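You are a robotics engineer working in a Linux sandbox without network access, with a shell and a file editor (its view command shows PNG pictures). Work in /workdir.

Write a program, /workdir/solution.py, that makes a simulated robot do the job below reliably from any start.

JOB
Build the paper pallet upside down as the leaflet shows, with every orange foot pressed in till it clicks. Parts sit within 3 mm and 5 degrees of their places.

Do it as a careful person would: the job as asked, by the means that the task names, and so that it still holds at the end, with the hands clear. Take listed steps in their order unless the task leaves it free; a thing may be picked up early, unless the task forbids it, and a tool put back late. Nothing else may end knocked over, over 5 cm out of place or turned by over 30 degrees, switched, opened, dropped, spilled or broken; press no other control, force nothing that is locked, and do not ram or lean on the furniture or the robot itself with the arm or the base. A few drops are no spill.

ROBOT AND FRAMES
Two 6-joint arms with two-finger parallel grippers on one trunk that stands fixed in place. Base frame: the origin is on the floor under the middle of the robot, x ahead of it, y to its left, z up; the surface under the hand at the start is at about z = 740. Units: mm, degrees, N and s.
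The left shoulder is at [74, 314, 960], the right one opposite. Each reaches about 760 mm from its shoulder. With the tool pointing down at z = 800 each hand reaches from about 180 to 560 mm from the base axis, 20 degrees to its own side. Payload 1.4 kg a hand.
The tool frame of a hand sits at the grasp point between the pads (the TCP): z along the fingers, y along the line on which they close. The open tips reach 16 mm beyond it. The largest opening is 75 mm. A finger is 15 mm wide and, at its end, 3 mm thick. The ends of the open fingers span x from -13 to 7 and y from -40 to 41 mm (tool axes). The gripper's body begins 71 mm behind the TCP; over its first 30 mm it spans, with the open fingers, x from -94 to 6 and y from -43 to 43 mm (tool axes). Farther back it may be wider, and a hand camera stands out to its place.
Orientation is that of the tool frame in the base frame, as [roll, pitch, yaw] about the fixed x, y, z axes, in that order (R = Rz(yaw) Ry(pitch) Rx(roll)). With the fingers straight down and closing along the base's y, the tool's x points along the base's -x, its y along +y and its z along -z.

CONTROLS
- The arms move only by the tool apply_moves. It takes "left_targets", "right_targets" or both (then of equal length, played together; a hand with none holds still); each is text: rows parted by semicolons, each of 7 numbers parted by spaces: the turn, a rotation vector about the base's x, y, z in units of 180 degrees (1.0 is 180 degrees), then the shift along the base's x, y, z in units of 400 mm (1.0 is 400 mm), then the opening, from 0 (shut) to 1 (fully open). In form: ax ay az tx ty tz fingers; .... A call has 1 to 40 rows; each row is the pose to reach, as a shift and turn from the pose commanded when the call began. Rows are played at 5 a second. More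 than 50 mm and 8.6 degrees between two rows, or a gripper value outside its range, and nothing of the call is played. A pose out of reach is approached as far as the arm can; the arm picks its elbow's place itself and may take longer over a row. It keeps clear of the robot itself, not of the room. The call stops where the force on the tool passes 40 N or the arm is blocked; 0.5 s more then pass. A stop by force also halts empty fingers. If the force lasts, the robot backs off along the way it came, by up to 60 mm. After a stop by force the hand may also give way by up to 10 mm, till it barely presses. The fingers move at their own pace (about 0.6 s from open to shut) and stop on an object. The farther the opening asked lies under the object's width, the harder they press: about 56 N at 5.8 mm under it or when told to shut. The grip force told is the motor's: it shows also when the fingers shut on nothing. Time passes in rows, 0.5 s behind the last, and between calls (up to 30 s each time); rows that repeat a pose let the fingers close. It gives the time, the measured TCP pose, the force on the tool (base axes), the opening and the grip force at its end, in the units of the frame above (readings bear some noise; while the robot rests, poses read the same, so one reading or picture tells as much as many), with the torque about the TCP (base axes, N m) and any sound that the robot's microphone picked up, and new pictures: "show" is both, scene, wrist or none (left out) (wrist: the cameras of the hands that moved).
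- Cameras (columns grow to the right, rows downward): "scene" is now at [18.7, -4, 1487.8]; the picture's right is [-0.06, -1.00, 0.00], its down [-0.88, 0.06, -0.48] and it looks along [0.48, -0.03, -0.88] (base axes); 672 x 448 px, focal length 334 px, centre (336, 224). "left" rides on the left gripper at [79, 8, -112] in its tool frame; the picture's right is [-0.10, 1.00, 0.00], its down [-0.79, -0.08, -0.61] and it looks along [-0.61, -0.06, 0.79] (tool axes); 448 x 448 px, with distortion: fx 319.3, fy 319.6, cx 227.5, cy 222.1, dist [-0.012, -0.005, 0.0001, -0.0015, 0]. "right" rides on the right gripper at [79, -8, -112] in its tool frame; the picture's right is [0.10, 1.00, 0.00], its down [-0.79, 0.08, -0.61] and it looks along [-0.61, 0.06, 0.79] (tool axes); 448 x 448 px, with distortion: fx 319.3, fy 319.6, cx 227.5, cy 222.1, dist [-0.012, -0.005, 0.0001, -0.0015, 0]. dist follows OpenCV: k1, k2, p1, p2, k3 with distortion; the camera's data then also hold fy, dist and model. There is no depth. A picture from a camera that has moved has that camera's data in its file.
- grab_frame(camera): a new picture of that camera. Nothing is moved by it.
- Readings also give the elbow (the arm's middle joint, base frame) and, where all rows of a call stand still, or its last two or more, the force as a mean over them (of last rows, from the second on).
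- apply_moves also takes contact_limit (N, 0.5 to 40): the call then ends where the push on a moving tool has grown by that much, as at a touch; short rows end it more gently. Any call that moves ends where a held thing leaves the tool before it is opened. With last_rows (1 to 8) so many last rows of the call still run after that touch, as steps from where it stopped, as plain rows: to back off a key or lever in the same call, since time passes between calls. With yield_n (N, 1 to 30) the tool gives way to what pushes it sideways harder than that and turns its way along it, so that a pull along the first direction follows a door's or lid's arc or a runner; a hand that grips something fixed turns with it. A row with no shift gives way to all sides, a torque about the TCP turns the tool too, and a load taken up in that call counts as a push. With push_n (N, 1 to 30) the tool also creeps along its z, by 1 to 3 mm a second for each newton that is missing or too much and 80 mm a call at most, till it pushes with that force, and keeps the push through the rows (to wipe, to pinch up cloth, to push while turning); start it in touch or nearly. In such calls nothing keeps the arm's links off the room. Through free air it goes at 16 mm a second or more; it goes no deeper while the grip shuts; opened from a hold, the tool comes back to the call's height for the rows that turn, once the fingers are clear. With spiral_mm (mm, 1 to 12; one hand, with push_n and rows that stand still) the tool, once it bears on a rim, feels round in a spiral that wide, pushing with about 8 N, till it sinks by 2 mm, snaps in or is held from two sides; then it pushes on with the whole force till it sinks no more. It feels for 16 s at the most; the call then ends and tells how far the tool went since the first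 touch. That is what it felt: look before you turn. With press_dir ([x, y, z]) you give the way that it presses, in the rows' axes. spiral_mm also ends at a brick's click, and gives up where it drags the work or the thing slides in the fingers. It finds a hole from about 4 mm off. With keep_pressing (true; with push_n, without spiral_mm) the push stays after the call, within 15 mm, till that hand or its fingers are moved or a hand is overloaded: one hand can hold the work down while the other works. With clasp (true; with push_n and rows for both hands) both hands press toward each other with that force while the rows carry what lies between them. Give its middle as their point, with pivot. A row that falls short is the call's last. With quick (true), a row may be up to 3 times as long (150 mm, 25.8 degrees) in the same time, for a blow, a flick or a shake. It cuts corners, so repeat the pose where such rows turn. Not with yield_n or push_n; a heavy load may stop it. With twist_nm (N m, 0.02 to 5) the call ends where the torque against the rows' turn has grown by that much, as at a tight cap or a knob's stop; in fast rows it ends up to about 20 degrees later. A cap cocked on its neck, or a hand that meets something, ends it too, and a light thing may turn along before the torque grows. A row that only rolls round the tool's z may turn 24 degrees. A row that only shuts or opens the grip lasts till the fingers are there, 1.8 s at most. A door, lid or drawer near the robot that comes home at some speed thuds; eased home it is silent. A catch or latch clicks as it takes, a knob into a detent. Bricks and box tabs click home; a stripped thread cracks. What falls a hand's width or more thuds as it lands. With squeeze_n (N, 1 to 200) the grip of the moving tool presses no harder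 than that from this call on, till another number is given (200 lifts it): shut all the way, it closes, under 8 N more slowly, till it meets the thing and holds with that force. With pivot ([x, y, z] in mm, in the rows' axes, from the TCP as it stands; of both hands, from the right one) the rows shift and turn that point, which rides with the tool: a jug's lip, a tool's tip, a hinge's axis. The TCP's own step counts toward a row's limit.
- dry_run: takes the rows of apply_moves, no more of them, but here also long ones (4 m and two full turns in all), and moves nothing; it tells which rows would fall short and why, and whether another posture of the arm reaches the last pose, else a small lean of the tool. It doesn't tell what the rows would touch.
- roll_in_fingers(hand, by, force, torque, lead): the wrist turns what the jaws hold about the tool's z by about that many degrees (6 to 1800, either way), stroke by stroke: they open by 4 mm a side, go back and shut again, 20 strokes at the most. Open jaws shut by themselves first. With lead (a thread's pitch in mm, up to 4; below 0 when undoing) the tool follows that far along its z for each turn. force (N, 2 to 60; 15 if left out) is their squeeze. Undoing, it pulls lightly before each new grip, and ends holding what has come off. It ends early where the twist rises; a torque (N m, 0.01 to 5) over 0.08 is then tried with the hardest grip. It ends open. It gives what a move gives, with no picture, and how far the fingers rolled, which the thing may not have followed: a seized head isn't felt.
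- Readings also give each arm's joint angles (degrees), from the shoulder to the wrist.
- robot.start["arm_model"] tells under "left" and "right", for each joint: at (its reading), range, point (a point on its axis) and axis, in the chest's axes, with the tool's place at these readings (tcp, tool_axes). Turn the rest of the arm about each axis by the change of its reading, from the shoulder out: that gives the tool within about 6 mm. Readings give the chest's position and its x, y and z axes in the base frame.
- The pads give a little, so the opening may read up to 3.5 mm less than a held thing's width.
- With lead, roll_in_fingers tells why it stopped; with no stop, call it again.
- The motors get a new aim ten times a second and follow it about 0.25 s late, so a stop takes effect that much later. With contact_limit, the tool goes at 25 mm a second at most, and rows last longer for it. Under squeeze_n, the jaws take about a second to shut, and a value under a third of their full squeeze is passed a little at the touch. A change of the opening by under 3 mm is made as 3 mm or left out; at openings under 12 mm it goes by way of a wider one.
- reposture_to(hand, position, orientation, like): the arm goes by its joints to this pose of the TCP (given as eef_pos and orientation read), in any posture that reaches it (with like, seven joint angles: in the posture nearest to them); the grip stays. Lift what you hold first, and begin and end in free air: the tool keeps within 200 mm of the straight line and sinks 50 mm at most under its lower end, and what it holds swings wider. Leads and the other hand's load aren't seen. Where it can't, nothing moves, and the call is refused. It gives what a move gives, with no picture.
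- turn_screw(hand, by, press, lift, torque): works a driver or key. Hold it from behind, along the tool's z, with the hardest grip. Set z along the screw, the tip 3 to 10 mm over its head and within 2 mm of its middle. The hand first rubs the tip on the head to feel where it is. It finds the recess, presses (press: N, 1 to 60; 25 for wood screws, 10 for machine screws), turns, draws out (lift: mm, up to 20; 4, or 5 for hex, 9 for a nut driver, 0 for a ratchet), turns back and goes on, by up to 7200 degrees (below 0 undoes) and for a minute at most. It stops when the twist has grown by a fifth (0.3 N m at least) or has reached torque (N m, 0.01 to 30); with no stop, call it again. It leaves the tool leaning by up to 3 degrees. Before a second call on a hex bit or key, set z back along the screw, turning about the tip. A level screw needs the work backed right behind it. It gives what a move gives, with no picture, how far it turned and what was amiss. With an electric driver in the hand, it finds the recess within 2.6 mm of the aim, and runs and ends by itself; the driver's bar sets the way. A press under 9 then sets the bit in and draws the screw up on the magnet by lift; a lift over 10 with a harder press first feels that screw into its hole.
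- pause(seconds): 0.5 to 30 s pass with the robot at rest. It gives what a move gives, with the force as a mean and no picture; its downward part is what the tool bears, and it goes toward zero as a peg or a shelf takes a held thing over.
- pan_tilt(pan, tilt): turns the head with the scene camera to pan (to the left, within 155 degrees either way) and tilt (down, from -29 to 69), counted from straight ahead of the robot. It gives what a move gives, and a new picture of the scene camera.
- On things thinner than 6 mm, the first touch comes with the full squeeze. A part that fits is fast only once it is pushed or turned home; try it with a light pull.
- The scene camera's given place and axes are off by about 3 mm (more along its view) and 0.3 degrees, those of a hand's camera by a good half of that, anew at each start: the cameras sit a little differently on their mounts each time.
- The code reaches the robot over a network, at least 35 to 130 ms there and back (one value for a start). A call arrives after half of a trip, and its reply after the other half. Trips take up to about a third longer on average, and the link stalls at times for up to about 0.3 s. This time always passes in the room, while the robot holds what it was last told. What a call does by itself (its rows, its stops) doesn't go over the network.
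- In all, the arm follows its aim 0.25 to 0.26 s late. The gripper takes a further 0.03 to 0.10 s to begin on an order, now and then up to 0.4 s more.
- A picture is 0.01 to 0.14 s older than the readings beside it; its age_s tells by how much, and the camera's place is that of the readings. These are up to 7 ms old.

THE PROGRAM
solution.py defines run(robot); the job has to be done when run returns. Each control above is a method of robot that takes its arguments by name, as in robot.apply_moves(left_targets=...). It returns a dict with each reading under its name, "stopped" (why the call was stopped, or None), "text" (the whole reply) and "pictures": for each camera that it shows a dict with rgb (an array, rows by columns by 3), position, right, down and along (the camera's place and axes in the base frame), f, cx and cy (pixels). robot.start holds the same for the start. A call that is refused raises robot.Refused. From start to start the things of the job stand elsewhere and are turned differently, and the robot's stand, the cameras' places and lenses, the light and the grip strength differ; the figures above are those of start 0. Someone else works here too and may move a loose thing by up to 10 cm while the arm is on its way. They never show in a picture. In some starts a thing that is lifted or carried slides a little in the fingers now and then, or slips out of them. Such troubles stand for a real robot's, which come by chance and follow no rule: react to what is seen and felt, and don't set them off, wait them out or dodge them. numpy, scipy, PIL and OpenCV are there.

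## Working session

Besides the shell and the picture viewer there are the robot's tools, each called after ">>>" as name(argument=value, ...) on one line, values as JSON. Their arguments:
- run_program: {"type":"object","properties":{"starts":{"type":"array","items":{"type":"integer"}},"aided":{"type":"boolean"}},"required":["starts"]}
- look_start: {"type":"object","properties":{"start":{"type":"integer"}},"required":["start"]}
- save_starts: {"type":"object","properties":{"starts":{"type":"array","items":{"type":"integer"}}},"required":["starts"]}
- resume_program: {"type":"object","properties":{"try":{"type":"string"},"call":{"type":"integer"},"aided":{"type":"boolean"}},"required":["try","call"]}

Start 0 reads:
time: 0.0
left_eef_pos: [215.4, 510.6, 976.9]
left_orientation: [179.9, -0.5, -179.5]
left_force: [0.8, -0.2, -0.1]
left_wrist_torque: [-0.02, 0.03, -0.03]
left_width: 74.9
left_grasp_force: 0.0
left_joint angles: [-46.4, 4.1, 0.0, 101.1, 75.0, 90.4, -45.9]
left_elbow: [86.9, 327.9, 1222.8]
right_eef_pos: [267.4, -41.2, 959.5]
right_orientation: [179.4, -0.1, -179.2]
right_force: [-0.6, -0.9, -0.1]
right_wrist_torque: [-0.01, 0.0, -0.01]
right_width: 74.9
right_grasp_force: 0.0
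right_joint angles: [45.7, 19.4, 0.0, 86.4, 73.8, 89.5, 44.8]
right_elbow: [134.9, -222.9, 1208.9]
chest position: [-0.0, 0.0, 960.0]
chest axes: [[1.0, -0.0002, 0.0], [0.0002, 1.0, 0.0], [0.0, 0.0, 1.0]]
head pan, tilt: [-3.6, 61.6]
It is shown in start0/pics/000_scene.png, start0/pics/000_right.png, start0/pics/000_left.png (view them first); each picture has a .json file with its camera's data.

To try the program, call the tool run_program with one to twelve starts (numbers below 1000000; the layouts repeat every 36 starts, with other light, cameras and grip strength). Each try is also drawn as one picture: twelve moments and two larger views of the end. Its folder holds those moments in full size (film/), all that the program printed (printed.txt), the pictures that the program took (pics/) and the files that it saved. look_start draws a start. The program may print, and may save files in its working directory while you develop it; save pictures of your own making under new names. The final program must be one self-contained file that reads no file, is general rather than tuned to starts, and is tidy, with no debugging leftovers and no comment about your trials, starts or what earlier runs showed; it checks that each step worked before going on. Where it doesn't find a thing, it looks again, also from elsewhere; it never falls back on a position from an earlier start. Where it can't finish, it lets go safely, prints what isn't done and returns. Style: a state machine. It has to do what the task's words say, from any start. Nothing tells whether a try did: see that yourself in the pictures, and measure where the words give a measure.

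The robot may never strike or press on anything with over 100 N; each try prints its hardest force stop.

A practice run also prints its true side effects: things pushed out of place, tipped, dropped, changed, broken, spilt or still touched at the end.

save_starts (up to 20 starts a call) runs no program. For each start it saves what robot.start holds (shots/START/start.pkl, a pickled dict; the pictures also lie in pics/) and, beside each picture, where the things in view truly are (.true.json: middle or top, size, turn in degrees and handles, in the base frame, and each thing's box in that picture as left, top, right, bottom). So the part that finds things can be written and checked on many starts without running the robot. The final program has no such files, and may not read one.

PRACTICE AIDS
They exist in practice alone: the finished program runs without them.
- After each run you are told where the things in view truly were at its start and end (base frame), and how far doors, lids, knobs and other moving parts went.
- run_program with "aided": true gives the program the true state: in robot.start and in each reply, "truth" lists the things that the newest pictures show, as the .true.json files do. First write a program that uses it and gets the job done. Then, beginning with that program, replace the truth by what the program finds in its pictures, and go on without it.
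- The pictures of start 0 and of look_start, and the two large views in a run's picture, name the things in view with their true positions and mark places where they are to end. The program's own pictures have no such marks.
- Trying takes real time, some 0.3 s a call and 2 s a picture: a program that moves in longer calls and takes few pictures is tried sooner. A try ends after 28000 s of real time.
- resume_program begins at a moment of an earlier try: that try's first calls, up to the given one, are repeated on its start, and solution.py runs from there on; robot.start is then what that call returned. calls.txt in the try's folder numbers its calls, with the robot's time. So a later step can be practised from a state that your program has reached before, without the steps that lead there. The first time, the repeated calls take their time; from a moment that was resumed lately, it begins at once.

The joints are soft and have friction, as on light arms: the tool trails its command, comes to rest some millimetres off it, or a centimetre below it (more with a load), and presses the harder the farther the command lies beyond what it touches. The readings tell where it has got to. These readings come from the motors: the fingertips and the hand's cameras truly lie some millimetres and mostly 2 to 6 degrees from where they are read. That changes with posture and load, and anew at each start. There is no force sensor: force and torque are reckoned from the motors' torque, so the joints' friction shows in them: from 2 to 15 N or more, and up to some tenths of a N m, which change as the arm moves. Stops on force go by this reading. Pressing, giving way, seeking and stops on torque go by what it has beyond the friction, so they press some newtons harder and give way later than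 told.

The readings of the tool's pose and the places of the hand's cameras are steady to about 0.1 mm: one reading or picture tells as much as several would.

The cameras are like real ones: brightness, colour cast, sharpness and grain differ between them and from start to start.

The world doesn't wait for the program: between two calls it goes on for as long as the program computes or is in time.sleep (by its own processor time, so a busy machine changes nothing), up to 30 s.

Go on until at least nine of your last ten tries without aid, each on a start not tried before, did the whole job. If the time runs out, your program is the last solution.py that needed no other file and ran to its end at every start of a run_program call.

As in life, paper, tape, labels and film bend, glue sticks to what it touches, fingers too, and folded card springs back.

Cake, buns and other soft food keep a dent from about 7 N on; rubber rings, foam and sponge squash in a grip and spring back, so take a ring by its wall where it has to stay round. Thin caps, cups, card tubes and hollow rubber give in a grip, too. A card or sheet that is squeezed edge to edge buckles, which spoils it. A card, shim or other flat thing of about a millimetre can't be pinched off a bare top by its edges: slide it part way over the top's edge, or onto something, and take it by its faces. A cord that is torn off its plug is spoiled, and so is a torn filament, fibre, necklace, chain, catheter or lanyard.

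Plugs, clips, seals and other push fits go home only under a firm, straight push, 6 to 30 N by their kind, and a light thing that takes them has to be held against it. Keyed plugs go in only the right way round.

```bash
cd /workdir; ls -laR . | head -50; for f in start0/pics/*.json; do echo $f; cat $f; echo; done; nproc; free -g; python3 -V
```

```text
.:
total 16
drwxr-xr-x  4 agent agent 4096 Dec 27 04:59 .
drwxr-xr-x 22 root  root  4096 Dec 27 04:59 ..
drwxr-xr-x  2 agent agent 4096 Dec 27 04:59 pics
drwxr-xr-x  3 agent agent 4096 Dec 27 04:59 start0

./pics:
total 8
drwxr-xr-x 2 agent agent 4096 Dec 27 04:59 .
drwxr-xr-x 4 agent agent 4096 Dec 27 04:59 ..

./start0:
total 12
drwxr-xr-x 3 agent agent 4096 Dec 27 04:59 .
drwxr-xr-x 4 agent agent 4096 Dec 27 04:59 ..
drwxr-xr-x 2 agent agent 4096 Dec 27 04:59 pics

./start0/pics:
total 948
drwxr-xr-x 2 agent agent   4096 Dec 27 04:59 .
drwxr-xr-x 3 agent agent   4096 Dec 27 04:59 ..
-rw-r--r-- 1 agent agent    272 Jan  1  1970 000_left.json
-rw-r--r-- 1 agent agent 229783 Jan  1  1970 000_left.png
-rw-r--r-- 1 agent agent    272 Jan  1  1970 000_right.json
-rw-r--r-- 1 agent agent 247083 Jan  1  1970 000_right.png
-rw-r--r-- 1 agent agent    194 Jan  1  1970 000_scene.json
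-rw-r--r-- 1 agent agent 465109 Jan  1  1970 000_scene.png
start0/pics/000_left.json
{"position": [136.7, 518.5, 1089.9], "right": [0.0895, 0.996, 0.0003], "down": [0.793, -0.0715, 0.605], "along": [0.6026, -0.0539, -0.7962], "f": 319.3, "cx": 227.5, "cy": 222.1, "fy": 319.6, "dist": [-0.012, -0.005, 0.0001, -0.0015, 0], "model": "radial", "age_s": 0.018}
start0/pics/000_right.json
{"position": [188.7, -50.3, 1072.1], "right": [-0.1114, 0.9937, 0.0104], "down": [0.7879, 0.082, 0.6104], "along": [0.6057, 0.0762, -0.792], "f": 319.3, "cx": 227.5, "cy": 222.1, "fy": 319.6, "dist": [-0.012, -0.005, 0.0001, -0.0015, 0], "model": "radial", "age_s": 0.022}
start0/pics/000_scene.json
{"position": [18.7, -4.0, 1487.8], "right": [-0.0626, -0.998, 0.0], "down": [-0.8776, 0.0551, -0.4763], "along": [0.4753, -0.0298, -0.8793], "f": 334.1, "cx": 336.0, "cy": 224.0, "age_s": 0.037}
2
               total        used        free      shared  buff/cache   available
Mem:               3           0           3           0           0           3
Swap:              0           0           0
Python 3.13.15
```

View /workdir/start0/pics/000_scene.png

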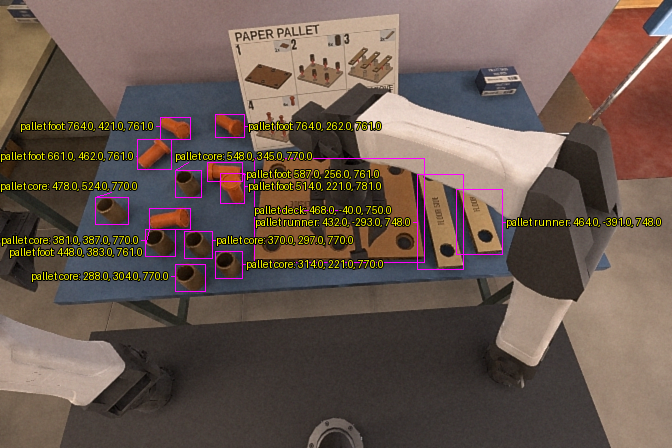

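View /workdir/start0/pics/000_right.png

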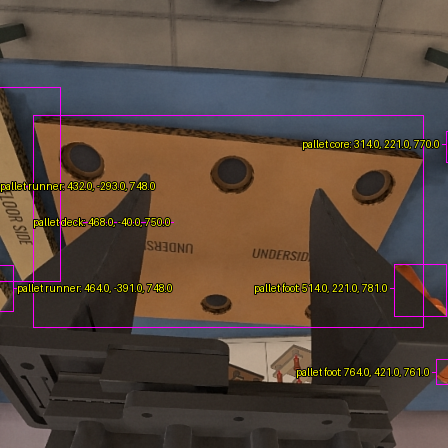

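View /workdir/start0/pics/000_left.png

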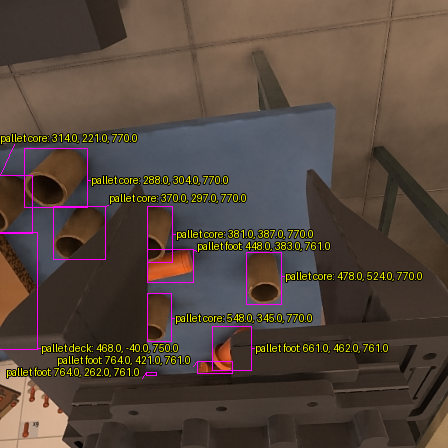

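>>> save_starts(starts=[0,1,2,3,4,5,6,7,8,9,10,11,12,13,14,15,16,17,18,19])

```text
shots/0: start.pkl, pics/000_scene.true.json, pics/000_right.true.json, pics/000_left.true.json
shots/1: start.pkl, pics/000_scene.true.json, pics/000_right.true.json, pics/000_left.true.json
shots/2: start.pkl, pics/000_scene.true.json, pics/000_right.true.json, pics/000_left.true.json
shots/3: start.pkl, pics/000_scene.true.json, pics/000_right.true.json, pics/000_left.true.json
shots/4: start.pkl, pics/000_scene.true.json, pics/000_right.true.json, pics/000_left.true.json
shots/5: start.pkl, pics/000_scene.true.json, pics/000_right.true.json, pics/000_left.true.json
shots/6: start.pkl, pics/000_scene.true.json, pics/000_right.true.json, pics/000_left.true.json
shots/7: start.pkl, pics/000_scene.true.json, pics/000_right.true.json, pics/000_left.true.json
shots/8: start.pkl, pics/000_scene.true.json, pics/000_right.true.json, pics/000_left.true.json
shots/9: start.pkl, pics/000_scene.true.json, pics/000_right.true.json, pics/000_left.true.json
shots/10: start.pkl, pics/000_scene.true.json, pics/000_right.true.json, pics/000_left.true.json
shots/11: start.pkl, pics/000_scene.true.json, pics/000_right.true.json, pics/000_left.true.json
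shots/12: start.pkl, pics/000_scene.true.json, pics/000_right.true.json, pics/000_left.true.json
shots/13: start.pkl, pics/000_scene.true.json, pics/000_right.true.json, pics/000_left.true.json
shots/14: start.pkl, pics/000_scene.true.json, pics/000_right.true.json, pics/000_left.true.json
shots/15: start.pkl, pics/000_scene.true.json, pics/000_right.true.json, pics/000_left.true.json
shots/16: start.pkl, pics/000_scene.true.json, pics/000_right.true.json, pics/000_left.true.json
shots/17: start.pkl, pics/000_scene.true.json, pics/000_right.true.json, pics/000_left.true.json
shots/18: start.pkl, pics/000_scene.true.json, pics/000_right.true.json, pics/000_left.true.json
shots/19: start.pkl, pics/000_scene.true.json, pics/000_right.true.json, pics/000_left.true.json
```

>>> look_start(start=1)

```text
time: 0.0
left_eef_pos: [372.0, 273.5, 958.8]
left_orientation: [-179.4, 0.3, 179.8]
left_force: [0.2, -0.5, -0.2]
left_wrist_torque: [-0.04, -0.01, 0.01]
left_width: 75.0
left_grasp_force: 0.0
left_joint angles: [4.0, 18.5, 0.0, 87.8, 73.5, 89.4, 3.8]
left_elbow: [163.0, 292.9, 1210.0]
right_eef_pos: [271.7, -38.6, 958.9]
right_orientation: [-179.9, 0.8, -179.3]
right_force: [-0.4, 0.2, -0.2]
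right_wrist_torque: [-0.05, -0.01, 0.01]
right_width: 75.0
right_grasp_force: 0.0
right_joint angles: [46.0, 20.4, 0.0, 85.1, 74.1, 90.7, 45.3]
right_elbow: [138.0, -219.1, 1206.8]
chest position: [-0.1, 0.2, 959.9]
chest axes: [[1.0, 0.0, 0.0], [0.0, 1.0, 0.0], [0.0, 0.0, 1.0]]
head pan, tilt: [-1.6, 58.6]
pictures: runs/002_start1/pics/000_scene.png, runs/002_start1/pics/000_right.png, runs/002_start1/pics/000_left.png
```

```bash
cd /workdir; ls -R shots/0 runs; for c in scene right left; do cat shots/0/pics/000_$c.true.json; echo; done; python3 -c "
import pickle
s=pickle.load(open('shots/0/start.pkl','rb'))
for k,v in s.items():
    if k=='pictures':
        for c,p in v.items(): print(c,{a:(b if a!='rgb' else b.shape) for a,b in p.items()})
    else: print(k,repr(v))
"; pip list 2>/dev/null
```

```text
runs:
002_start1

runs/002_start1:
pics

runs/002_start1/pics:
000_left.json
000_left.png
000_right.json
000_right.png
000_scene.json
000_scene.png

shots/0:
pics
start.pkl

shots/0/pics:
000_left.json
000_left.png
000_left.true.json
000_right.json
000_right.png
000_right.true.json
000_scene.json
000_scene.png
000_scene.true.json
{"time_s": 0.0, "things": [{"name": "pallet deck", "centre": [468.0, -40.0, 750.0], "size": [400.0, 300.0, 20.0], "yaw": -93.0, "tilt": 0, "foot_top_z": [740.0, 760.0], "box": [254, 158, 424, 262]}, {"name": "pallet core", "centre": [314.0, 221.0, 770.0], "size": [44.0, 44.0, 60.0], "yaw": 81.0, "tilt": 0, "foot_top_z": [740.0, 800.0], "box": [215, 251, 242, 278]}, {"name": "pallet core", "centre": [288.0, 304.0, 770.0], "size": [44.0, 44.0, 60.0], "yaw": 159.0, "tilt": 0, "foot_top_z": [740.0, 800.0], "box": [175, 264, 205, 291]}, {"name": "pallet core", "centre": [381.0, 387.0, 770.0], "size": [44.0, 44.0, 60.0], "yaw": 161.0, "tilt": 0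, "foot_top_z": [740.0, 800.0], "box": [145, 229, 175, 256]}, {"name": "pallet core", "centre": [370.0, 297.0, 770.0], "size": [44.0, 44.0, 60.0], "yaw": -54.0, "tilt": 0, "foot_top_z": [740.0, 800.0], "box": [184, 231, 212, 258]}, {"name": "pallet core", "centre": [478.0, 524.0, 770.0], "size": [44.0, 44.0, 60.0], "yaw": -45.0, "tilt": 0, "foot_top_z": [740.0, 800.0], "box": [95, 197, 128, 224]}, {"name": "pallet core", "centre": [548.0, 345.0, 770.0], "size": [44.0, 44.0, 60.0], "yaw": -180.0, "tilt": 0, "foot_top_z": [740.0, 800.0], "box": [175, 170, 201, 197]}, {"name": "pallet runner", "centre": [432.0, -293.0, 748.0], "size": [58.0, 300.0, 16.0], "yaw": -90.0, "tilt": 0, "foot_top_z": [740.0, 756.0], "box": [417, 174, 463, 269]}, {"name": "pallet runner", "centre": [464.0, -391.0, 748.0], "size": [58.0, 300.0, 16.0], "yaw": -89.0, "tilt": 0, "foot_top_z": [740.0, 756.0], "box": [456, 189, 502, 254]}, {"name": "pallet foot", "centre": [514.0, 221.0, 781.0], "size": [48.0, 48.0, 82.0], "yaw": -81.0, "tilt": 0, "foot_top_z": [740.0, 822.0], "box": [220, 173, 244, 203]}, {"name": "pallet foot", "centre": [764.0, 262.0, 761.0], "size": [48.0, 48.0, 82.0], "yaw": -40.0, "tilt": 84, "foot_top_z": [730.0, 792.0], "box": [215, 114, 244, 137]}, {"name": "pallet foot", "centre": [448.0, 383.0, 761.0], "size": [48.0, 48.0, 82.0], "yaw": 170.0, "tilt": 84, "foot_top_z": [725.0, 797.0], "box": [149, 208, 190, 229]}, {"name": "pallet foot", "centre": [587.0, 256.0, 761.0], "size": [48.0, 48.0, 82.0], "yaw": -177.0, "tilt": 84, "foot_top_z": [723.0, 799.0], "box": [207, 162, 242, 181]}, {"name": "pallet foot", "centre": [764.0, 421.0, 761.0], "size": [48.0, 48.0, 82.0], "yaw": 125.0, "tilt": 84, "foot_top_z": [726.0, 795.0], "box": [160, 117, 190, 139]}, {"name": "pallet foot", "centre":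 [661.0, 462.0, 761.0], "size": [48.0, 48.0, 82.0], "yaw": 138.0, "tilt": 84, "foot_top_z": [732.0, 789.0], "box": [137, 139, 171, 169]}]}
{"time_s": 0.0, "things": [{"name": "pallet deck", "centre": [468.0, -40.0, 750.0], "size": [400.0, 300.0, 20.0], "yaw": -93.0, "tilt": 0, "foot_top_z": [740.0, 760.0], "box": [33, 115, 423, 327]}, {"name": "pallet core", "centre": [314.0, 221.0, 770.0], "size": [44.0, 44.0, 60.0], "yaw": 81.0, "tilt": 0, "foot_top_z": [740.0, 800.0], "box": [446, 131, 456, 162]}, {"name": "pallet core", "centre": [288.0, 304.0, 770.0], "size": [44.0, 44.0, 60.0], "yaw": 159.0, "tilt": 0, "foot_top_z": [740.0, 800.0]}, {"name": "pallet core", "centre": [381.0, 387.0, 770.0], "size": [44.0, 44.0, 60.0], "yaw": 161.0, "tilt": 0, "foot_top_z": [740.0, 800.0]}, {"name": "pallet core", "centre": [370.0, 297.0, 770.0], "size": [44.0, 44.0, 60.0], "yaw": -54.0, "tilt": 0, "foot_top_z": [740.0, 800.0]}, {"name": "pallet core", "centre": [478.0, 524.0, 770.0], "size": [44.0, 44.0, 60.0], "yaw": -45.0, "tilt": 0, "foot_top_z": [740.0, 800.0]}, {"name": "pallet core", "centre": [548.0, 345.0, 770.0], "size": [44.0, 44.0, 60.0], "yaw": -180.0, "tilt": 0, "foot_top_z": [740.0, 800.0]}, {"name": "pallet runner", "centre": [432.0, -293.0, 748.0], "size": [58.0, 300.0, 16.0], "yaw": -90.0, "tilt": 0, "foot_top_z": [740.0, 756.0], "box": [-3, 87, 60, 281]}, {"name": "pallet runner", "centre": [464.0, -391.0, 748.0], "size": [58.0, 300.0, 16.0], "yaw": -89.0, "tilt": 0, "foot_top_z": [740.0, 756.0], "box": [-3, 265, 13, 311]}, {"name": "pallet foot", "centre": [514.0, 221.0, 781.0], "size": [48.0, 48.0, 82.0], "yaw": -81.0, "tilt": 0, "foot_top_z": [740.0, 822.0], "box": [394, 264, 446, 316]}, {"name": "pallet foot", "centre": [764.0, 262.0, 761.0], "size": [48.0, 48.0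, 82.0], "yaw": -40.0, "tilt": 84, "foot_top_z": [730.0, 792.0]}, {"name": "pallet foot", "centre": [448.0, 383.0, 761.0], "size": [48.0, 48.0, 82.0], "yaw": 170.0, "tilt": 84, "foot_top_z": [725.0, 797.0]}, {"name": "pallet foot", "centre": [587.0, 256.0, 761.0], "size": [48.0, 48.0, 82.0], "yaw": -177.0, "tilt": 84, "foot_top_z": [723.0, 799.0]}, {"name": "pallet foot", "centre": [764.0, 421.0, 761.0], "size": [48.0, 48.0, 82.0], "yaw": 125.0, "tilt": 84, "foot_top_z": [726.0, 795.0], "box": [436, 359, 455, 384]}, {"name": "pallet foot", "centre": [661.0, 462.0, 761.0], "size": [48.0, 48.0, 82.0], "yaw": 138.0, "tilt": 84, "foot_top_z": [732.0, 789.0]}]}
{"time_s": 0.0, "things": [{"name": "pallet deck", "centre": [468.0, -40.0, 750.0], "size": [400.0, 300.0, 20.0], "yaw": -93.0, "tilt": 0, "foot_top_z": [740.0, 760.0], "box": [-3, 232, 37, 349]}, {"name": "pallet core", "centre": [314.0, 221.0, 770.0], "size": [44.0, 44.0, 60.0], "yaw": 81.0, "tilt": 0, "foot_top_z": [740.0, 800.0], "box": [-3, 175, 32, 233]}, {"name": "pallet core", "centre": [288.0, 304.0, 770.0], "size": [44.0, 44.0, 60.0], "yaw": 159.0, "tilt": 0, "foot_top_z": [740.0, 800.0], "box": [24, 148, 87, 207]}, {"name": "pallet core", "centre": [381.0, 387.0, 770.0], "size": [44.0, 44.0, 60.0], "yaw": 161.0, "tilt": 0, "foot_top_z": [740.0, 800.0], "box": [147, 206, 172, 262]}, {"name": "pallet core", "centre": [370.0, 297.0, 770.0], "size": [44.0, 44.0, 60.0], "yaw": -54.0, "tilt": 0, "foot_top_z": [740.0, 800.0], "box": [53, 206, 105, 259]}, {"name": "pallet core", "centre": [478.0, 524.0, 770.0], "size": [44.0, 44.0, 60.0], "yaw": -45.0, "tilt": 0, "foot_top_z": [740.0, 800.0], "box": [246, 252, 281, 304]}, {"name": "pallet core", "centre": [548.0, 345.0, 770.0], "size": [44.0, 44.0, 60.0], "yaw": -180.0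, "tilt": 0, "foot_top_z": [740.0, 800.0], "box": [147, 293, 171, 341]}, {"name": "pallet runner", "centre": [432.0, -293.0, 748.0], "size": [58.0, 300.0, 16.0], "yaw": -90.0, "tilt": 0, "foot_top_z": [740.0, 756.0]}, {"name": "pallet runner", "centre": [464.0, -391.0, 748.0], "size": [58.0, 300.0, 16.0], "yaw": -89.0, "tilt": 0, "foot_top_z": [740.0, 756.0]}, {"name": "pallet foot", "centre": [514.0, 221.0, 781.0], "size": [48.0, 48.0, 82.0], "yaw": -81.0, "tilt": 0, "foot_top_z": [740.0, 822.0]}, {"name": "pallet foot", "centre": [764.0, 262.0, 761.0], "size": [48.0, 48.0, 82.0], "yaw": -40.0, "tilt": 84, "foot_top_z": [730.0, 792.0], "box": [146, 372, 156, 375]}, {"name": "pallet foot", "centre": [448.0, 383.0, 761.0], "size": [48.0, 48.0, 82.0], "yaw": 170.0, "tilt": 84, "foot_top_z": [725.0, 797.0], "box": [147, 249, 193, 282]}, {"name": "pallet foot", "centre": [587.0, 256.0, 761.0], "size": [48.0, 48.0, 82.0], "yaw": -177.0, "tilt": 84, "foot_top_z": [723.0, 799.0]}, {"name": "pallet foot", "centre": [764.0, 421.0, 761.0], "size": [48.0, 48.0, 82.0], "yaw": 125.0, "tilt": 84, "foot_top_z": [726.0, 795.0], "box": [197, 361, 232, 373]}, {"name": "pallet foot", "centre": [661.0, 462.0, 761.0], "size": [48.0, 48.0, 82.0], "yaw": 138.0, "tilt": 84, "foot_top_z": [732.0, 789.0], "box": [212, 326, 251, 370]}]}
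stopped None
text 'time: 0.0\nleft_eef_pos: [215.4, 510.6, 976.9]\nleft_orientation: [179.9, -0.5, -179.5]\nleft_force: [0.8, -0.2, -0.1]\nleft_wrist_torque: [-0.02, 0.03, -0.03]\nleft_width: 74.9\nleft_grasp_force: 0.0\nleft_joint angles: [-46.4, 4.1, 0.0, 101.1, 75.0, 90.4, -45.9]\nleft_elbow: [86.9, 327.9, 1222.8]\nright_eef_pos: [267.4, -41.2, 959.5]\nright_orientation: [179.4, -0.1, -179.2]\nright_force: [-0.6, -0.9, -0.1]\nright_wrist_torque: [-0.01, 0.0, -0.01]\nright_width: 74.9\nright_grasp_force: 0.0\nright_joint angles: [45.7, 19.4, 0.0, 86.4, 73.8, 89.5, 44.8]\nright_elbow: [134.9, -222.9, 1208.9]\nchest position: [-0.0, 0.0, 960.0]\nchest axes: [[1.0, -0.0002, 0.0], [0.0002, 1.0, 0.0], [0.0, 0.0, 1.0]]\nhead pan, tilt: [-3.6, 61.6]'
time 0.0
left_eef_pos [215.4, 510.6, 976.9]
left_orientation [179.9, -0.5, -179.5]
left_force [0.8, -0.2, -0.1]
left_wrist_torque [-0.02, 0.03, -0.03]
left_width 74.9
left_grasp_force 0.0
left_joint angles [-46.4, 4.1, 0.0, 101.1, 75.0, 90.4, -45.9]
left_elbow [86.9, 327.9, 1222.8]
right_eef_pos [267.4, -41.2, 959.5]
right_orientation [179.4, -0.1, -179.2]
right_force [-0.6, -0.9, -0.1]
right_wrist_torque [-0.01, 0.0, -0.01]
right_width 74.9
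right_grasp_force 0.0
right_joint angles [45.7, 19.4, 0.0, 86.4, 73.8, 89.5, 44.8]
right_elbow [134.9, -222.9, 1208.9]
chest position [-0.0, 0.0, 960.0]
chest axes [[1.0, -0.0002, 0.0], [0.0002, 1.0, 0.0], [0.0, 0.0, 1.0]]
head pan, tilt [-3.6, 61.6]
scene {'position': array([  18.7,   -4. , 1487.8]), 'right': array([-0.0626, -0.998 ,  0.    ]), 'down': array([-0.8776,  0.0551, -0.4763]), 'along': array([ 0.4753, -0.0298, -0.8793]), 'f': 334.1, 'cx': 336.0, 'cy': 224.0, 'age_s': 0.037, 'rgb': (448, 672, 3)}
right {'position': array([ 188.7,  -50.3, 1072.1]), 'right': array([-0.1114,  0.9937,  0.0104]), 'down': array([0.7879, 0.082 , 0.6104]), 'along': array([ 0.6057,  0.0762, -0.792 ]), 'f': 319.3, 'cx': 227.5, 'cy': 222.1, 'fy': 319.6, 'dist': array([-0.012 , -0.005 ,  0.0001, -0.0015,  0.    ]), 'model': 'radial', 'age_s': 0.022, 'rgb': (448, 448, 3)}
left {'position': array([ 136.7,  518.5, 1089.9]), 'right': array([8.95e-02, 9.96e-01, 3.00e-04]), 'down': array([ 0.793 , -0.0715,  0.605 ]), 'along': array([ 0.6026, -0.0539, -0.7962]), 'f': 319.3, 'cx': 227.5, 'cy': 222.1, 'fy': 319.6, 'dist': array([-0.012 , -0.005 ,  0.0001, -0.0015,  0.    ]), 'model': 'radial', 'age_s': 0.018, 'rgb': (448, 448, 3)}
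arm_model {'left': {'at': [-46.38, 4.11, 0.0, 101.1, 75.02, 90.43, -45.91], 'range': [[-148.0, 173.0], [-88.0, 118.0], [0.0, 0.0], [2.0, 175.0], [-88.0, 88.0], [2.0, 178.0], [-118.0, 118.0]], 'point': [[60.0, 300.0, -40.9], [73.8, 314.5, 0.0], [73.8, 314.5, 0.0], [86.9, 328.2, 263.3], [260.8, 510.7, 256.9], [287.9, 539.1, 182.7], [260.3, 510.6, 147.6]], 'axis': [[0.0, 0.0, -1.0], [-0.7239, 0.6899, 0.0], [0.0, 0.0, 0.0], [-0.7239, 0.6899, 0.0], [-0.7239, 0.6899, 0.0], [0.6899, 0.7239, -0.0041], [0.0083, -0.0022, 1.0]], 'slides': [False, False, False, False, False, False, False], 'tcp': [215.3, 510.5, 17.0], 'tool_axes': [[-0.9999, -0.0082, 0.0082], [-0.0082, 1.0, 0.0023], [-0.0083, 0.0022, -1.0]]}, 'right': {'at': [45.65, 19.44, 0.0, 86.4, 73.81, 89.47, 44.83], 'range': [[-148.0, 173.0], [-88.0, 118.0], [0.0, 0.0], [2.0, 175.0], [-88.0, 88.0], [2.0, 178.0], [-118.0, 118.0]], 'point': [[60.0, -300.0, -40.9], [74.0, -285.7, 0.0], [74.0, -285.7, 0.0], [135.4, -222.8, 248.9], [311.6, -42.6, 239.8], [339.5, -14.0, 166.1], [311.8, -41.9, 130.5]], 'axis': [[0.0, 0.0, 1.0], [-0.7151, 0.699, 0.0], [0.0, 0.0, 0.0], [-0.7151, 0.699, 0.0], [-0.7151, 0.699, 0.0], [-0.699, -0.7151, -0.0062], [-0.0023, 0.011, -0.9999]], 'slides': [False, False, False, False, False, False, False], 'tcp': [267.5, -41.1, -0.4], 'tool_axes': [[-0.9999, -0.0143, 0.0022], [-0.0143, 0.9998, 0.011], [-0.0023, 0.011, -0.9999]]}}
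```

>>> save_starts(starts=[20,21,22,23,24,25,26,27,28,29,30,31,32,33,34,35])

```text
shots/20: start.pkl, pics/000_scene.true.json, pics/000_right.true.json, pics/000_left.true.json
shots/21: start.pkl, pics/000_scene.true.json, pics/000_right.true.json, pics/000_left.true.json
shots/22: start.pkl, pics/000_scene.true.json, pics/000_right.true.json, pics/000_left.true.json
shots/23: start.pkl, pics/000_scene.true.json, pics/000_right.true.json, pics/000_left.true.json
shots/24: start.pkl, pics/000_scene.true.json, pics/000_right.true.json, pics/000_left.true.json
shots/25: start.pkl, pics/000_scene.true.json, pics/000_right.true.json, pics/000_left.true.json
shots/26: start.pkl, pics/000_scene.true.json, pics/000_right.true.json, pics/000_left.true.json
shots/27: start.pkl, pics/000_scene.true.json, pics/000_right.true.json, pics/000_left.true.json
shots/28: start.pkl, pics/000_scene.true.json, pics/000_right.true.json, pics/000_left.true.json
shots/29: start.pkl, pics/000_scene.true.json, pics/000_right.true.json, pics/000_left.true.json
shots/30: start.pkl, pics/000_scene.true.json, pics/000_right.true.json, pics/000_left.true.json
shots/31: start.pkl, pics/000_scene.true.json, pics/000_right.true.json, pics/000_left.true.json
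shots/32: start.pkl, pics/000_scene.true.json, pics/000_right.true.json, pics/000_left.true.json
shots/33: start.pkl, pics/000_scene.true.json, pics/000_right.true.json, pics/000_left.true.json
shots/34: start.pkl, pics/000_scene.true.json, pics/000_right.true.json, pics/000_left.true.json
shots/35: start.pkl, pics/000_scene.true.json, pics/000_right.true.json, pics/000_left.true.json
```

View /workdir/runs/002_start1/pics/000_scene.png

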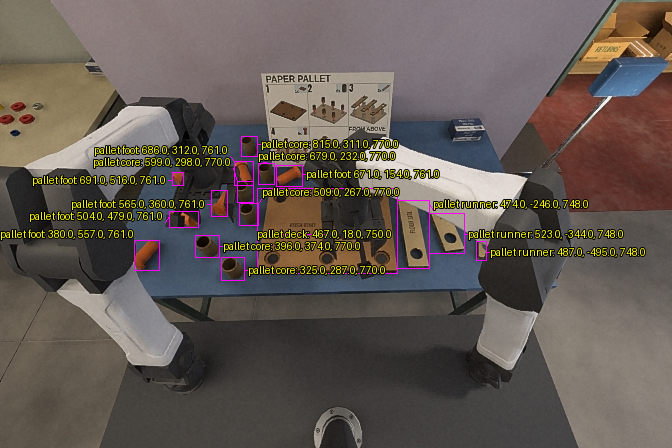

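```bash
cd /workdir; mkdir -p dev; cat > dev/mont.py <<'E'
import cv2,numpy as np,pickle,json
for k in range(3):
    ims=[]
    for s in range(12*k,12*k+12):
        st=pickle.load(open(f'shots/{s}/start.pkl','rb'))
        im=st['pictures']['scene']['rgb'][0:330,30:650,::-1].copy()
        cv2.putText(im,str(s),(5,25),0,0.8,(0,255,255),2)
        ims.append(im)
    cv2.imwrite(f'dev/m{k}.png',np.vstack([np.hstack(ims[i:i+3]) for i in range(0,12,3)]))
for s in range(36):
    th={}
    for c in ['scene','left','right']:
        for t in json.load(open(f'shots/{s}/pics/000_{c}.true.json'))['things']:
            th[(t['name'],tuple(t['centre']))]=t
    print('==',s)
    for n in ['pallet deck','pallet runner','pallet core','pallet foot']:
        print('  ',n[7:],' '.join('(%d,%d,%d'%tuple(t['centre'])+(' y%d t%d)'%(t['yaw'],t['tilt']) if n!='pallet core' or t['tilt'] else ')') for k,t in th.items() if k[0]==n))
    o=[t for k,t in th.items() if not k[0].startswith('pallet')]
    if o: print(o)
E
python3 dev/mont.py; python3 -c "import cv2,scipy,numpy;print(cv2.__version__,scipy.__version__,numpy.__version__)"; python3 -c "import torch"; python3 -c "import mujoco"; python3 -c "import matplotlib"; which gcc g++
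```

```text
== 0
   deck (468,-40,750 y-93 t0)
   runner (432,-293,748 y-90 t0) (464,-391,748 y-89 t0)
   core (314,221,770) (288,304,770) (381,387,770) (370,297,770) (478,524,770) (548,345,770)
   foot (514,221,781 y-81 t0) (764,262,761 y-40 t84) (448,383,761 y170 t84) (587,256,761 y-177 t84) (764,421,761 y125 t84) (661,462,761 y138 t84)
== 1
   deck (467,18,750 y-91 t0)
   runner (474,-246,748 y-91 t0) (523,-344,748 y-84 t0) (487,-495,748 y74 t0)
   core (509,267,770) (396,374,770) (325,287,770) (599,298,770) (815,311,770) (679,232,770)
   foot (671,154,761 y49 t84) (504,479,761 y1 t84) (565,360,761 y-97 t84) (380,557,761 y64 t84) (686,312,761 y134 t84) (691,516,761 y-7 t84)
== 2
   deck (458,64,750 y-93 t0)
   runner (470,-196,748 y-88 t0) (540,-281,748 y-89 t0)
   core (341,575,770) (352,416,770) (327,498,770) (521,352,770) (595,577,770)
   foot (300,331,761 y173 t84) (410,416,761 y-166 t84) (663,375,761 y135 t84) (440,589,761 y-24 t84) (659,262,761 y-132 t84) (517,455,761 y-141 t84)
== 3
   deck (443,127,750 y-94 t0)
   runner (467,-142,748 y-90 t0) (508,-239,748 y-89 t0) (583,-360,748 y84 t0)
   core (315,396,770) (318,526,770) (526,554,770) (408,672,770) (570,676,770) (428,434,770)
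   foot (537,396,761 y10 t84) (536,468,781 y-90 t0) (701,404,761 y-94 t84) (402,548,761 y149 t84) (681,558,761 y42 t84) (608,474,781 y-110 t0)
== 4
   deck (490,-21,750 y-87 t0)
   runner (523,-280,748 y-89 t0) (488,-405,748 y97 t0) (441,-558,748 y-80 t0)
   core (317,262,770) (521,419,770) (372,466,770) (412,246,770) (698,474,770) (623,441,770)
   foot (500,330,761 y70 t84) (385,364,761 y51 t84) (686,262,761 y-56 t84) (553,240,761 y2 t84) (666,158,761 y178 t84) (485,501,761 y-162 t84)
== 5
   deck (363,-90,750 y-88 t0)
   runner (401,-346,748 y-87 t0) (382,-449,748 y-88 t0)
   core (309,296,770) (211,273,770) (481,168,770) (237,203,770) (383,201,770) (243,352,770)
   foot (571,43,761 y-172 t84) (544,313,761 y-8 t84) (444,302,761 y59 t84) (546,208,761 y159 t84) (359,467,761 y103 t84) (487,417,761 y-20 t84)
== 6
   deck (395,-41,750 y-88 t0)
   runner (413,-300,748 y-89 t0) (450,-422,748 y-90 t0) (384,-558,748 y102 t0)
   core (275,246,770) (332,405,770) (342,514,770) (594,46,770) (446,451,770) (542,434,770)
   foot (369,208,761 y-103 t84) (508,307,761 y-144 t84) (411,313,761 y-89 t84) (256,364,761 y21 t84) (604,260,761 y134 t84) (638,387,761 y-58 t84)
== 7
   deck (434,-90,750 y-88 t0)
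   runner (471,-347,748 y-87 t0) (502,-434,748 y-89 t0)
   core (310,292,770) (389,330,770) (326,440,770) (444,156,770) (434,254,770) (326,162,770)
   foot (648,198,761 y-85 t84) (530,280,781 y-98 t0) (438,441,761 y-126 t84) (559,196,761 y45 t84) (536,399,761 y-82 t84)
== 8
   deck (525,-30,750 y-90 t0)
   runner (485,-293,748 y-93 t0) (535,-388,748 y-85 t0)
   core (336,51,770) (375,307,770) (420,474,770) (704,220,770) (352,464,770) (486,234,770)
   foot (463,391,761 y101 t84) (569,370,761 y26 t84) (572,238,761 y136 t84) (731,102,761 y179 t84) (707,313,761 y-20 t84)
== 9
   deck (375,-30,750 y-90 t0)
   runner (391,-289,748 y-86 t0) (371,-388,748 y-91 t0) (397,-535,748 y-120 t0)
   core (273,387,770) (203,464,770) (590,475,770) (210,252,770) (421,329,770) (586,216,770)
   foot (293,520,761 y-2 t84) (363,439,761 y118 t84) (328,285,761 y-6 t84) (461,223,761 y-123 t84) (654,364,761 y11 t84) (530,364,761 y65 t84)
== 10
   deck (504,17,750 y-90 t0)
   runner (475,-241,748 y-86 t0) (517,-341,748 y-91 t0)
   core (577,345,770) (303,178,770) (349,444,770) (362,356,770) (784,305,770) (351,539,770)
   foot (565,432,761 y123 t84) (438,489,761 y-124 t84) (723,503,761 y44 t84) (638,279,761 y70 t84) (546,561,761 y126 t84) (465,325,761 y-178 t84)
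== 11
   deck (408,-40,750 y-88 t0)
   runner (431,-299,748 y-88 t0) (418,-384,748 y-90 t0) (391,-541,748 y116 t0)
   core (331,402,770) (495,264,770) (302,474,770) (348,213,770) (261,367,770) (276,280,770)
   foot (376,294,761 y-170 t84) (548,483,761 y38 t84) (427,431,761 y-107 t84) (580,243,761 y-9 t84) (563,373,761 y46 t84) (641,385,761 y-116 t84)
== 12
   deck (409,78,750 y-90 t0)
   runner (467,-198,748 y-89 t0) (450,-292,748 y-92 t0) (547,-383,748 y89 t0)
   core (232,334,770) (289,552,770) (412,403,770) (460,620,770) (370,548,770)
   foot (622,92,761 y-132 t84) (602,374,761 y136 t84) (457,332,761 y76 t84) (675,467,761 y-88 t84) (312,461,761 y-10 t84) (483,504,761 y133 t84)
== 13
   deck (475,-30,750 y-90 t0)
   runner (493,-299,748 y-90 t0) (457,-401,748 y-89 t0) (513,-487,748 y88 t0)
   core (397,411,770) (755,394,770) (282,151,770) (343,221,770) (396,322,770)
   foot (499,225,761 y-38 t84) (511,411,761 y55 t84) (467,473,761 y-111 t84) (691,218,761 y-8 t84) (671,308,761 y102 t84) (550,345,761 y68 t84)
== 14
   deck (475,-80,750 y-90 t0)
   runner (451,-353,748 y-90 t0) (561,-443,748 y91 t0)
   core (270,61,770) (443,335,770) (298,368,770) (468,184,770) (369,329,770) (545,236,770)
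   foot (361,195,761 y-115 t84) (484,479,761 y-106 t84) (530,319,761 y133 t84) (670,200,761 y-118 t84) (682,297,761 y15 t84) (761,372,761 y-10 t84)
== 15
   deck (452,-13,750 y5 t0)
   runner (406,-295,748 y-86 t0) (425,-381,748 y-90 t0) (415,-533,748 y-121 t0)
   core (248,449,770) (506,221,770) (246,380,770) (475,293,770) (467,401,770) (284,269,770)
   foot (361,385,761 y112 t84) (503,466,761 y-74 t84) (361,245,761 y126 t84) (640,249,761 y-3 t84) (586,341,781 y-78 t0) (672,397,761 y-178 t84)
== 16
   deck (491,19,750 y-84 t0)
   runner (425,-242,748 y-90 t0) (425,-323,748 y-87 t0) (539,-425,748 y-95 t0)
   core (355,293,770) (543,387,770) (366,409,770) (284,452,770) (270,232,770) (280,374,770)
   foot (450,309,761 y113 t84) (437,420,781 y-84 t0) (730,336,761 y-92 t84) (449,532,761 y69 t84) (624,330,761 y-140 t84)
== 17
   deck (447,53,750 y-5 t0)
   runner (466,-168,748 y-92 t0) (472,-332,748 y-81 t0)
   core (469,335,770) (223,294,770) (298,533,770) (391,292,770) (521,409,770) (306,307,770)
   foot (337,415,761 y94 t84) (634,323,761 y158 t84) (424,551,761 y-75 t84) (648,454,761 y-123 t84) (579,322,761 y-8 t84) (499,482,761 y164 t84)
== 18
   deck (526,-91,750 y-87 t0)
   runner (540,-351,748 y-92 t0) (525,-431,748 y-90 t0) (531,-558,748 y71 t0)
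   core (345,199,770) (555,341,770) (488,447,770) (661,286,770) (428,193,770) (648,183,770)
   foot (575,452,761 y175 t84) (353,430,761 y-26 t84) (389,346,761 y99 t84) (725,451,761 y128 t84) (772,206,761 y96 t84) (504,211,761 y146 t84)
== 19
   deck (473,-93,750 y-88 t0)
   runner (441,-347,748 y-90 t0) (542,-434,748 y-88 t0)
   core (555,369,770) (355,301,770) (275,352,770) (345,426,770) (671,66,770) (332,185,770)
   foot (427,200,761 y-21 t84) (626,286,761 y61 t84) (655,453,761 y-172 t84) (579,172,781 y-107 t0) (762,357,761 y155 t84) (446,327,761 y-54 t84)
== 20
   deck (333,-87,750 y-88 t0)
   runner (348,-345,748 y-92 t0) (358,-433,748 y-94 t0) (359,-569,748 y-92 t0)
   core (210,242,770) (224,317,770) (547,329,770) (370,466,770) (298,299,770) (278,472,770)
   foot (295,221,761 y150 t84) (424,299,761 y-6 t84) (443,394,761 y118 t84) (494,228,761 y-103 t84) (567,133,761 y88 t84) (666,378,761 y1 t84)
== 21
   deck (366,-92,750 y-88 t0)
   runner (376,-352,748 y-90 t0) (375,-431,748 y-90 t0) (362,-542,748 y75 t0)
   core (212,180,770) (371,273,770) (460,230,770) (326,197,770) (555,445,770) (633,370,770)
   foot (364,438,761 y-129 t84) (595,276,761 y71 t84) (595,174,761 y30 t84) (593,85,761 y25 t84) (474,341,761 y100 t84) (226,483,761 y101 t84)
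== 22
   deck (390,-22,750 y-91 t0)
   runner (392,-295,748 y-89 t0) (425,-381,748 y-90 t0) (395,-547,748 y52 t0)
   core (333,395,770) (379,233,770) (292,322,770) (413,504,770) (358,303,770) (579,474,770)
   foot (627,237,761 y-1 t84) (581,333,761 y29 t84) (526,252,761 y104 t84) (458,267,761 y97 t84) (431,441,761 y98 t84) (290,517,761 y125 t84)
== 23
   deck (453,1,750 y177 t0)
   runner (548,-305,748 y-90 t0) (424,-388,748 y-89 t0) (410,-504,748 y-101 t0)
   core (275,249,770) (286,342,770) (398,503,770) (421,375,770) (368,306,770) (624,208,770)
   foot (277,470,761 y-148 t84) (467,246,761 y113 t84) (672,425,761 y112 t84) (548,464,761 y-37 t84) (522,351,761 y82 t84) (636,314,761 y-53 t84)
== 24
   deck (442,-54,750 y-176 t0)
   runner (462,-294,748 y87 t0) (395,-384,748 y-90 t0)
   core (416,270,770) (290,366,770) (348,450,770) (326,255,770) (483,179,770) (321,155,770)
   foot (277,255,761 y18 t84) (533,346,761 y-81 t84) (546,499,761 y141 t84) (572,243,761 y146 t84) (684,362,761 y-13 t84) (436,506,761 y174 t84)
== 25
   deck (375,20,750 y-90 t0)
   runner (354,-230,748 y-88 t0) (428,-317,748 y-87 t0)
   core (220,494,770) (219,360,770) (300,562,770) (348,281,770) (452,296,770) (246,277,770)
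   foot (426,579,761 y-173 t84) (329,384,761 y161 t84) (340,455,761 y-55 t84) (606,386,761 y92 t84) (480,382,761 y-108 t84) (539,275,761 y177 t84)
== 26
   deck (435,-126,750 y-90 t0)
   runner (396,-387,748 y-89 t0) (500,-649,748 y-91 t0)
   core (240,251,770) (353,236,770) (604,287,770) (236,8,770) (448,422,770) (555,121,770)
   foot (413,136,761 y82 t84) (314,125,761 y-172 t84) (440,269,761 y-136 t84) (342,349,761 y14 t84) (629,195,761 y-142 t84) (682,395,761 y68 t84)
== 27
   deck (375,-87,750 y176 t0)
   runner (523,-309,748 y-96 t0) (349,-413,748 y86 t0) (366,-553,748 y-73 t0)
   core (224,390,770) (348,200,770) (259,167,770) (309,457,770) (237,315,770) (401,127,770)
   foot (577,315,761 y-144 t84) (421,369,761 y158 t84) (541,457,761 y-10 t84) (365,513,761 y172 t84) (570,139,761 y-10 t84) (336,306,761 y55 t84)
== 28
   deck (475,20,750 y-90 t0)
   runner (459,-248,748 y-90 t0) (569,-342,748 y-84 t0)
   core (317,267,770) (660,369,770) (433,530,770) (463,273,770) (513,563,770) (388,316,770)
   foot (684,204,761 y-105 t84) (454,420,761 y100 t84) (311,456,761 y-146 t84) (555,291,761 y92 t84) (568,422,761 y-27 t84)
== 29
   deck (411,-79,750 y-95 t0)
   runner (498,-357,748 y-90 t0) (425,-431,748 y-90 t0)
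   core (419,336,770) (340,367,770) (304,471,770) (275,205,770) (270,312,770) (337,298,770)
   foot (601,220,761 y89 t84) (420,466,761 y124 t84) (363,204,761 y-107 t84) (735,272,761 y-1 t84) (473,258,761 y-168 t84) (509,379,761 y167 t84)
== 30
   deck (425,-30,750 y-90 t0)
   runner (547,-287,748 y87 t0) (441,-399,748 y-84 t0) (539,-536,748 y-91 t0)
   core (393,247,770) (307,283,770) (282,215,770) (463,482,770) (355,467,770) (754,343,770)
   foot (496,223,761 y-79 t84) (622,302,761 y139 t84) (464,380,761 y-83 t84) (625,149,761 y-160 t84) (461,321,761 y-3 t84) (554,423,761 y-73 t84)
== 31
   deck (425,-30,750 y-90 t0)
   runner (408,-281,748 y-88 t0) (415,-369,748 y-94 t0)
   core (720,266,770) (260,219,770) (264,381,770) (529,503,770) (249,295,770) (424,465,770)
   foot (502,222,761 y-128 t84) (486,335,781 y-90 t0) (616,203,761 y-161 t84) (382,245,761 y-130 t84) (661,394,761 y76 t84) (352,357,761 y-166 t84)
== 32
   deck (475,-30,750 y-90 t0)
   runner (513,-292,748 y-89 t0) (508,-417,748 y-87 t0) (576,-566,748 y-103 t0)
   core (391,225,770) (287,126,770) (395,472,770) (580,354,770) (493,500,770) (670,342,770)
   foot (406,362,761 y-164 t84) (658,260,761 y170 t84) (327,323,761 y-141 t84) (686,0,761 y4 t84) (506,233,761 y9 t84)
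== 33
   deck (448,34,750 y-90 t0)
   runner (498,-230,748 y-84 t0) (478,-334,748 y-95 t0)
   core (314,524,770) (639,542,770) (393,539,770) (395,295,770) (320,311,770) (478,348,770)
   foot (679,219,761 y40 t84) (583,334,761 y-154 t84) (519,468,761 y-96 t84) (695,432,761 y91 t84) (693,340,761 y-26 t84) (348,409,761 y159 t84)
== 34
   deck (406,16,750 y-90 t0)
   runner (419,-244,748 y-94 t0) (447,-332,748 y-91 t0) (491,-447,748 y-91 t0)
   core (619,458,770) (250,379,770) (434,551,770) (393,300,770) (290,534,770) (487,265,770)
   foot (622,27,761 y-131 t84) (351,428,761 y86 t84) (455,451,781 y-100 t0) (618,250,761 y179 t84) (736,411,761 y-175 t84) (562,342,761 y-75 t84)
== 35
   deck (475,120,750 y-90 t0)
   runner (475,-142,748 y-90 t0) (498,-246,748 y93 t0) (587,-405,748 y-93 t0)
   core (331,668,770) (313,444,770) (334,594,770) (577,505,770) (290,371,770) (388,521,770)
   foot (633,399,761 y-38 t84) (505,428,761 y-88 t84) (682,303,761 y-60 t84) (448,385,761 y-9 t84) (442,690,761 y100 t84) (569,647,761 y-142 t84)
4.12.0 1.16.1 2.3.5Traceback (most recent call last):
  File "<string>", line 1, in <module>
    import torch
ModuleNotFoundError: No module named 'torch'
Traceback (most recent call last):
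  File "<string>", line 1, in <module>
    import matplotlib
ModuleNotFoundError: No module named 'matplotlib'
which: no gcc in (/usr/local/sbin:/usr/local/bin:/usr/sbin:/usr/bin:/sbin:/bin)
which: no g++ in (/usr/local/sbin:/usr/local/bin:/usr/sbin:/usr/bin:/sbin:/bin)
```

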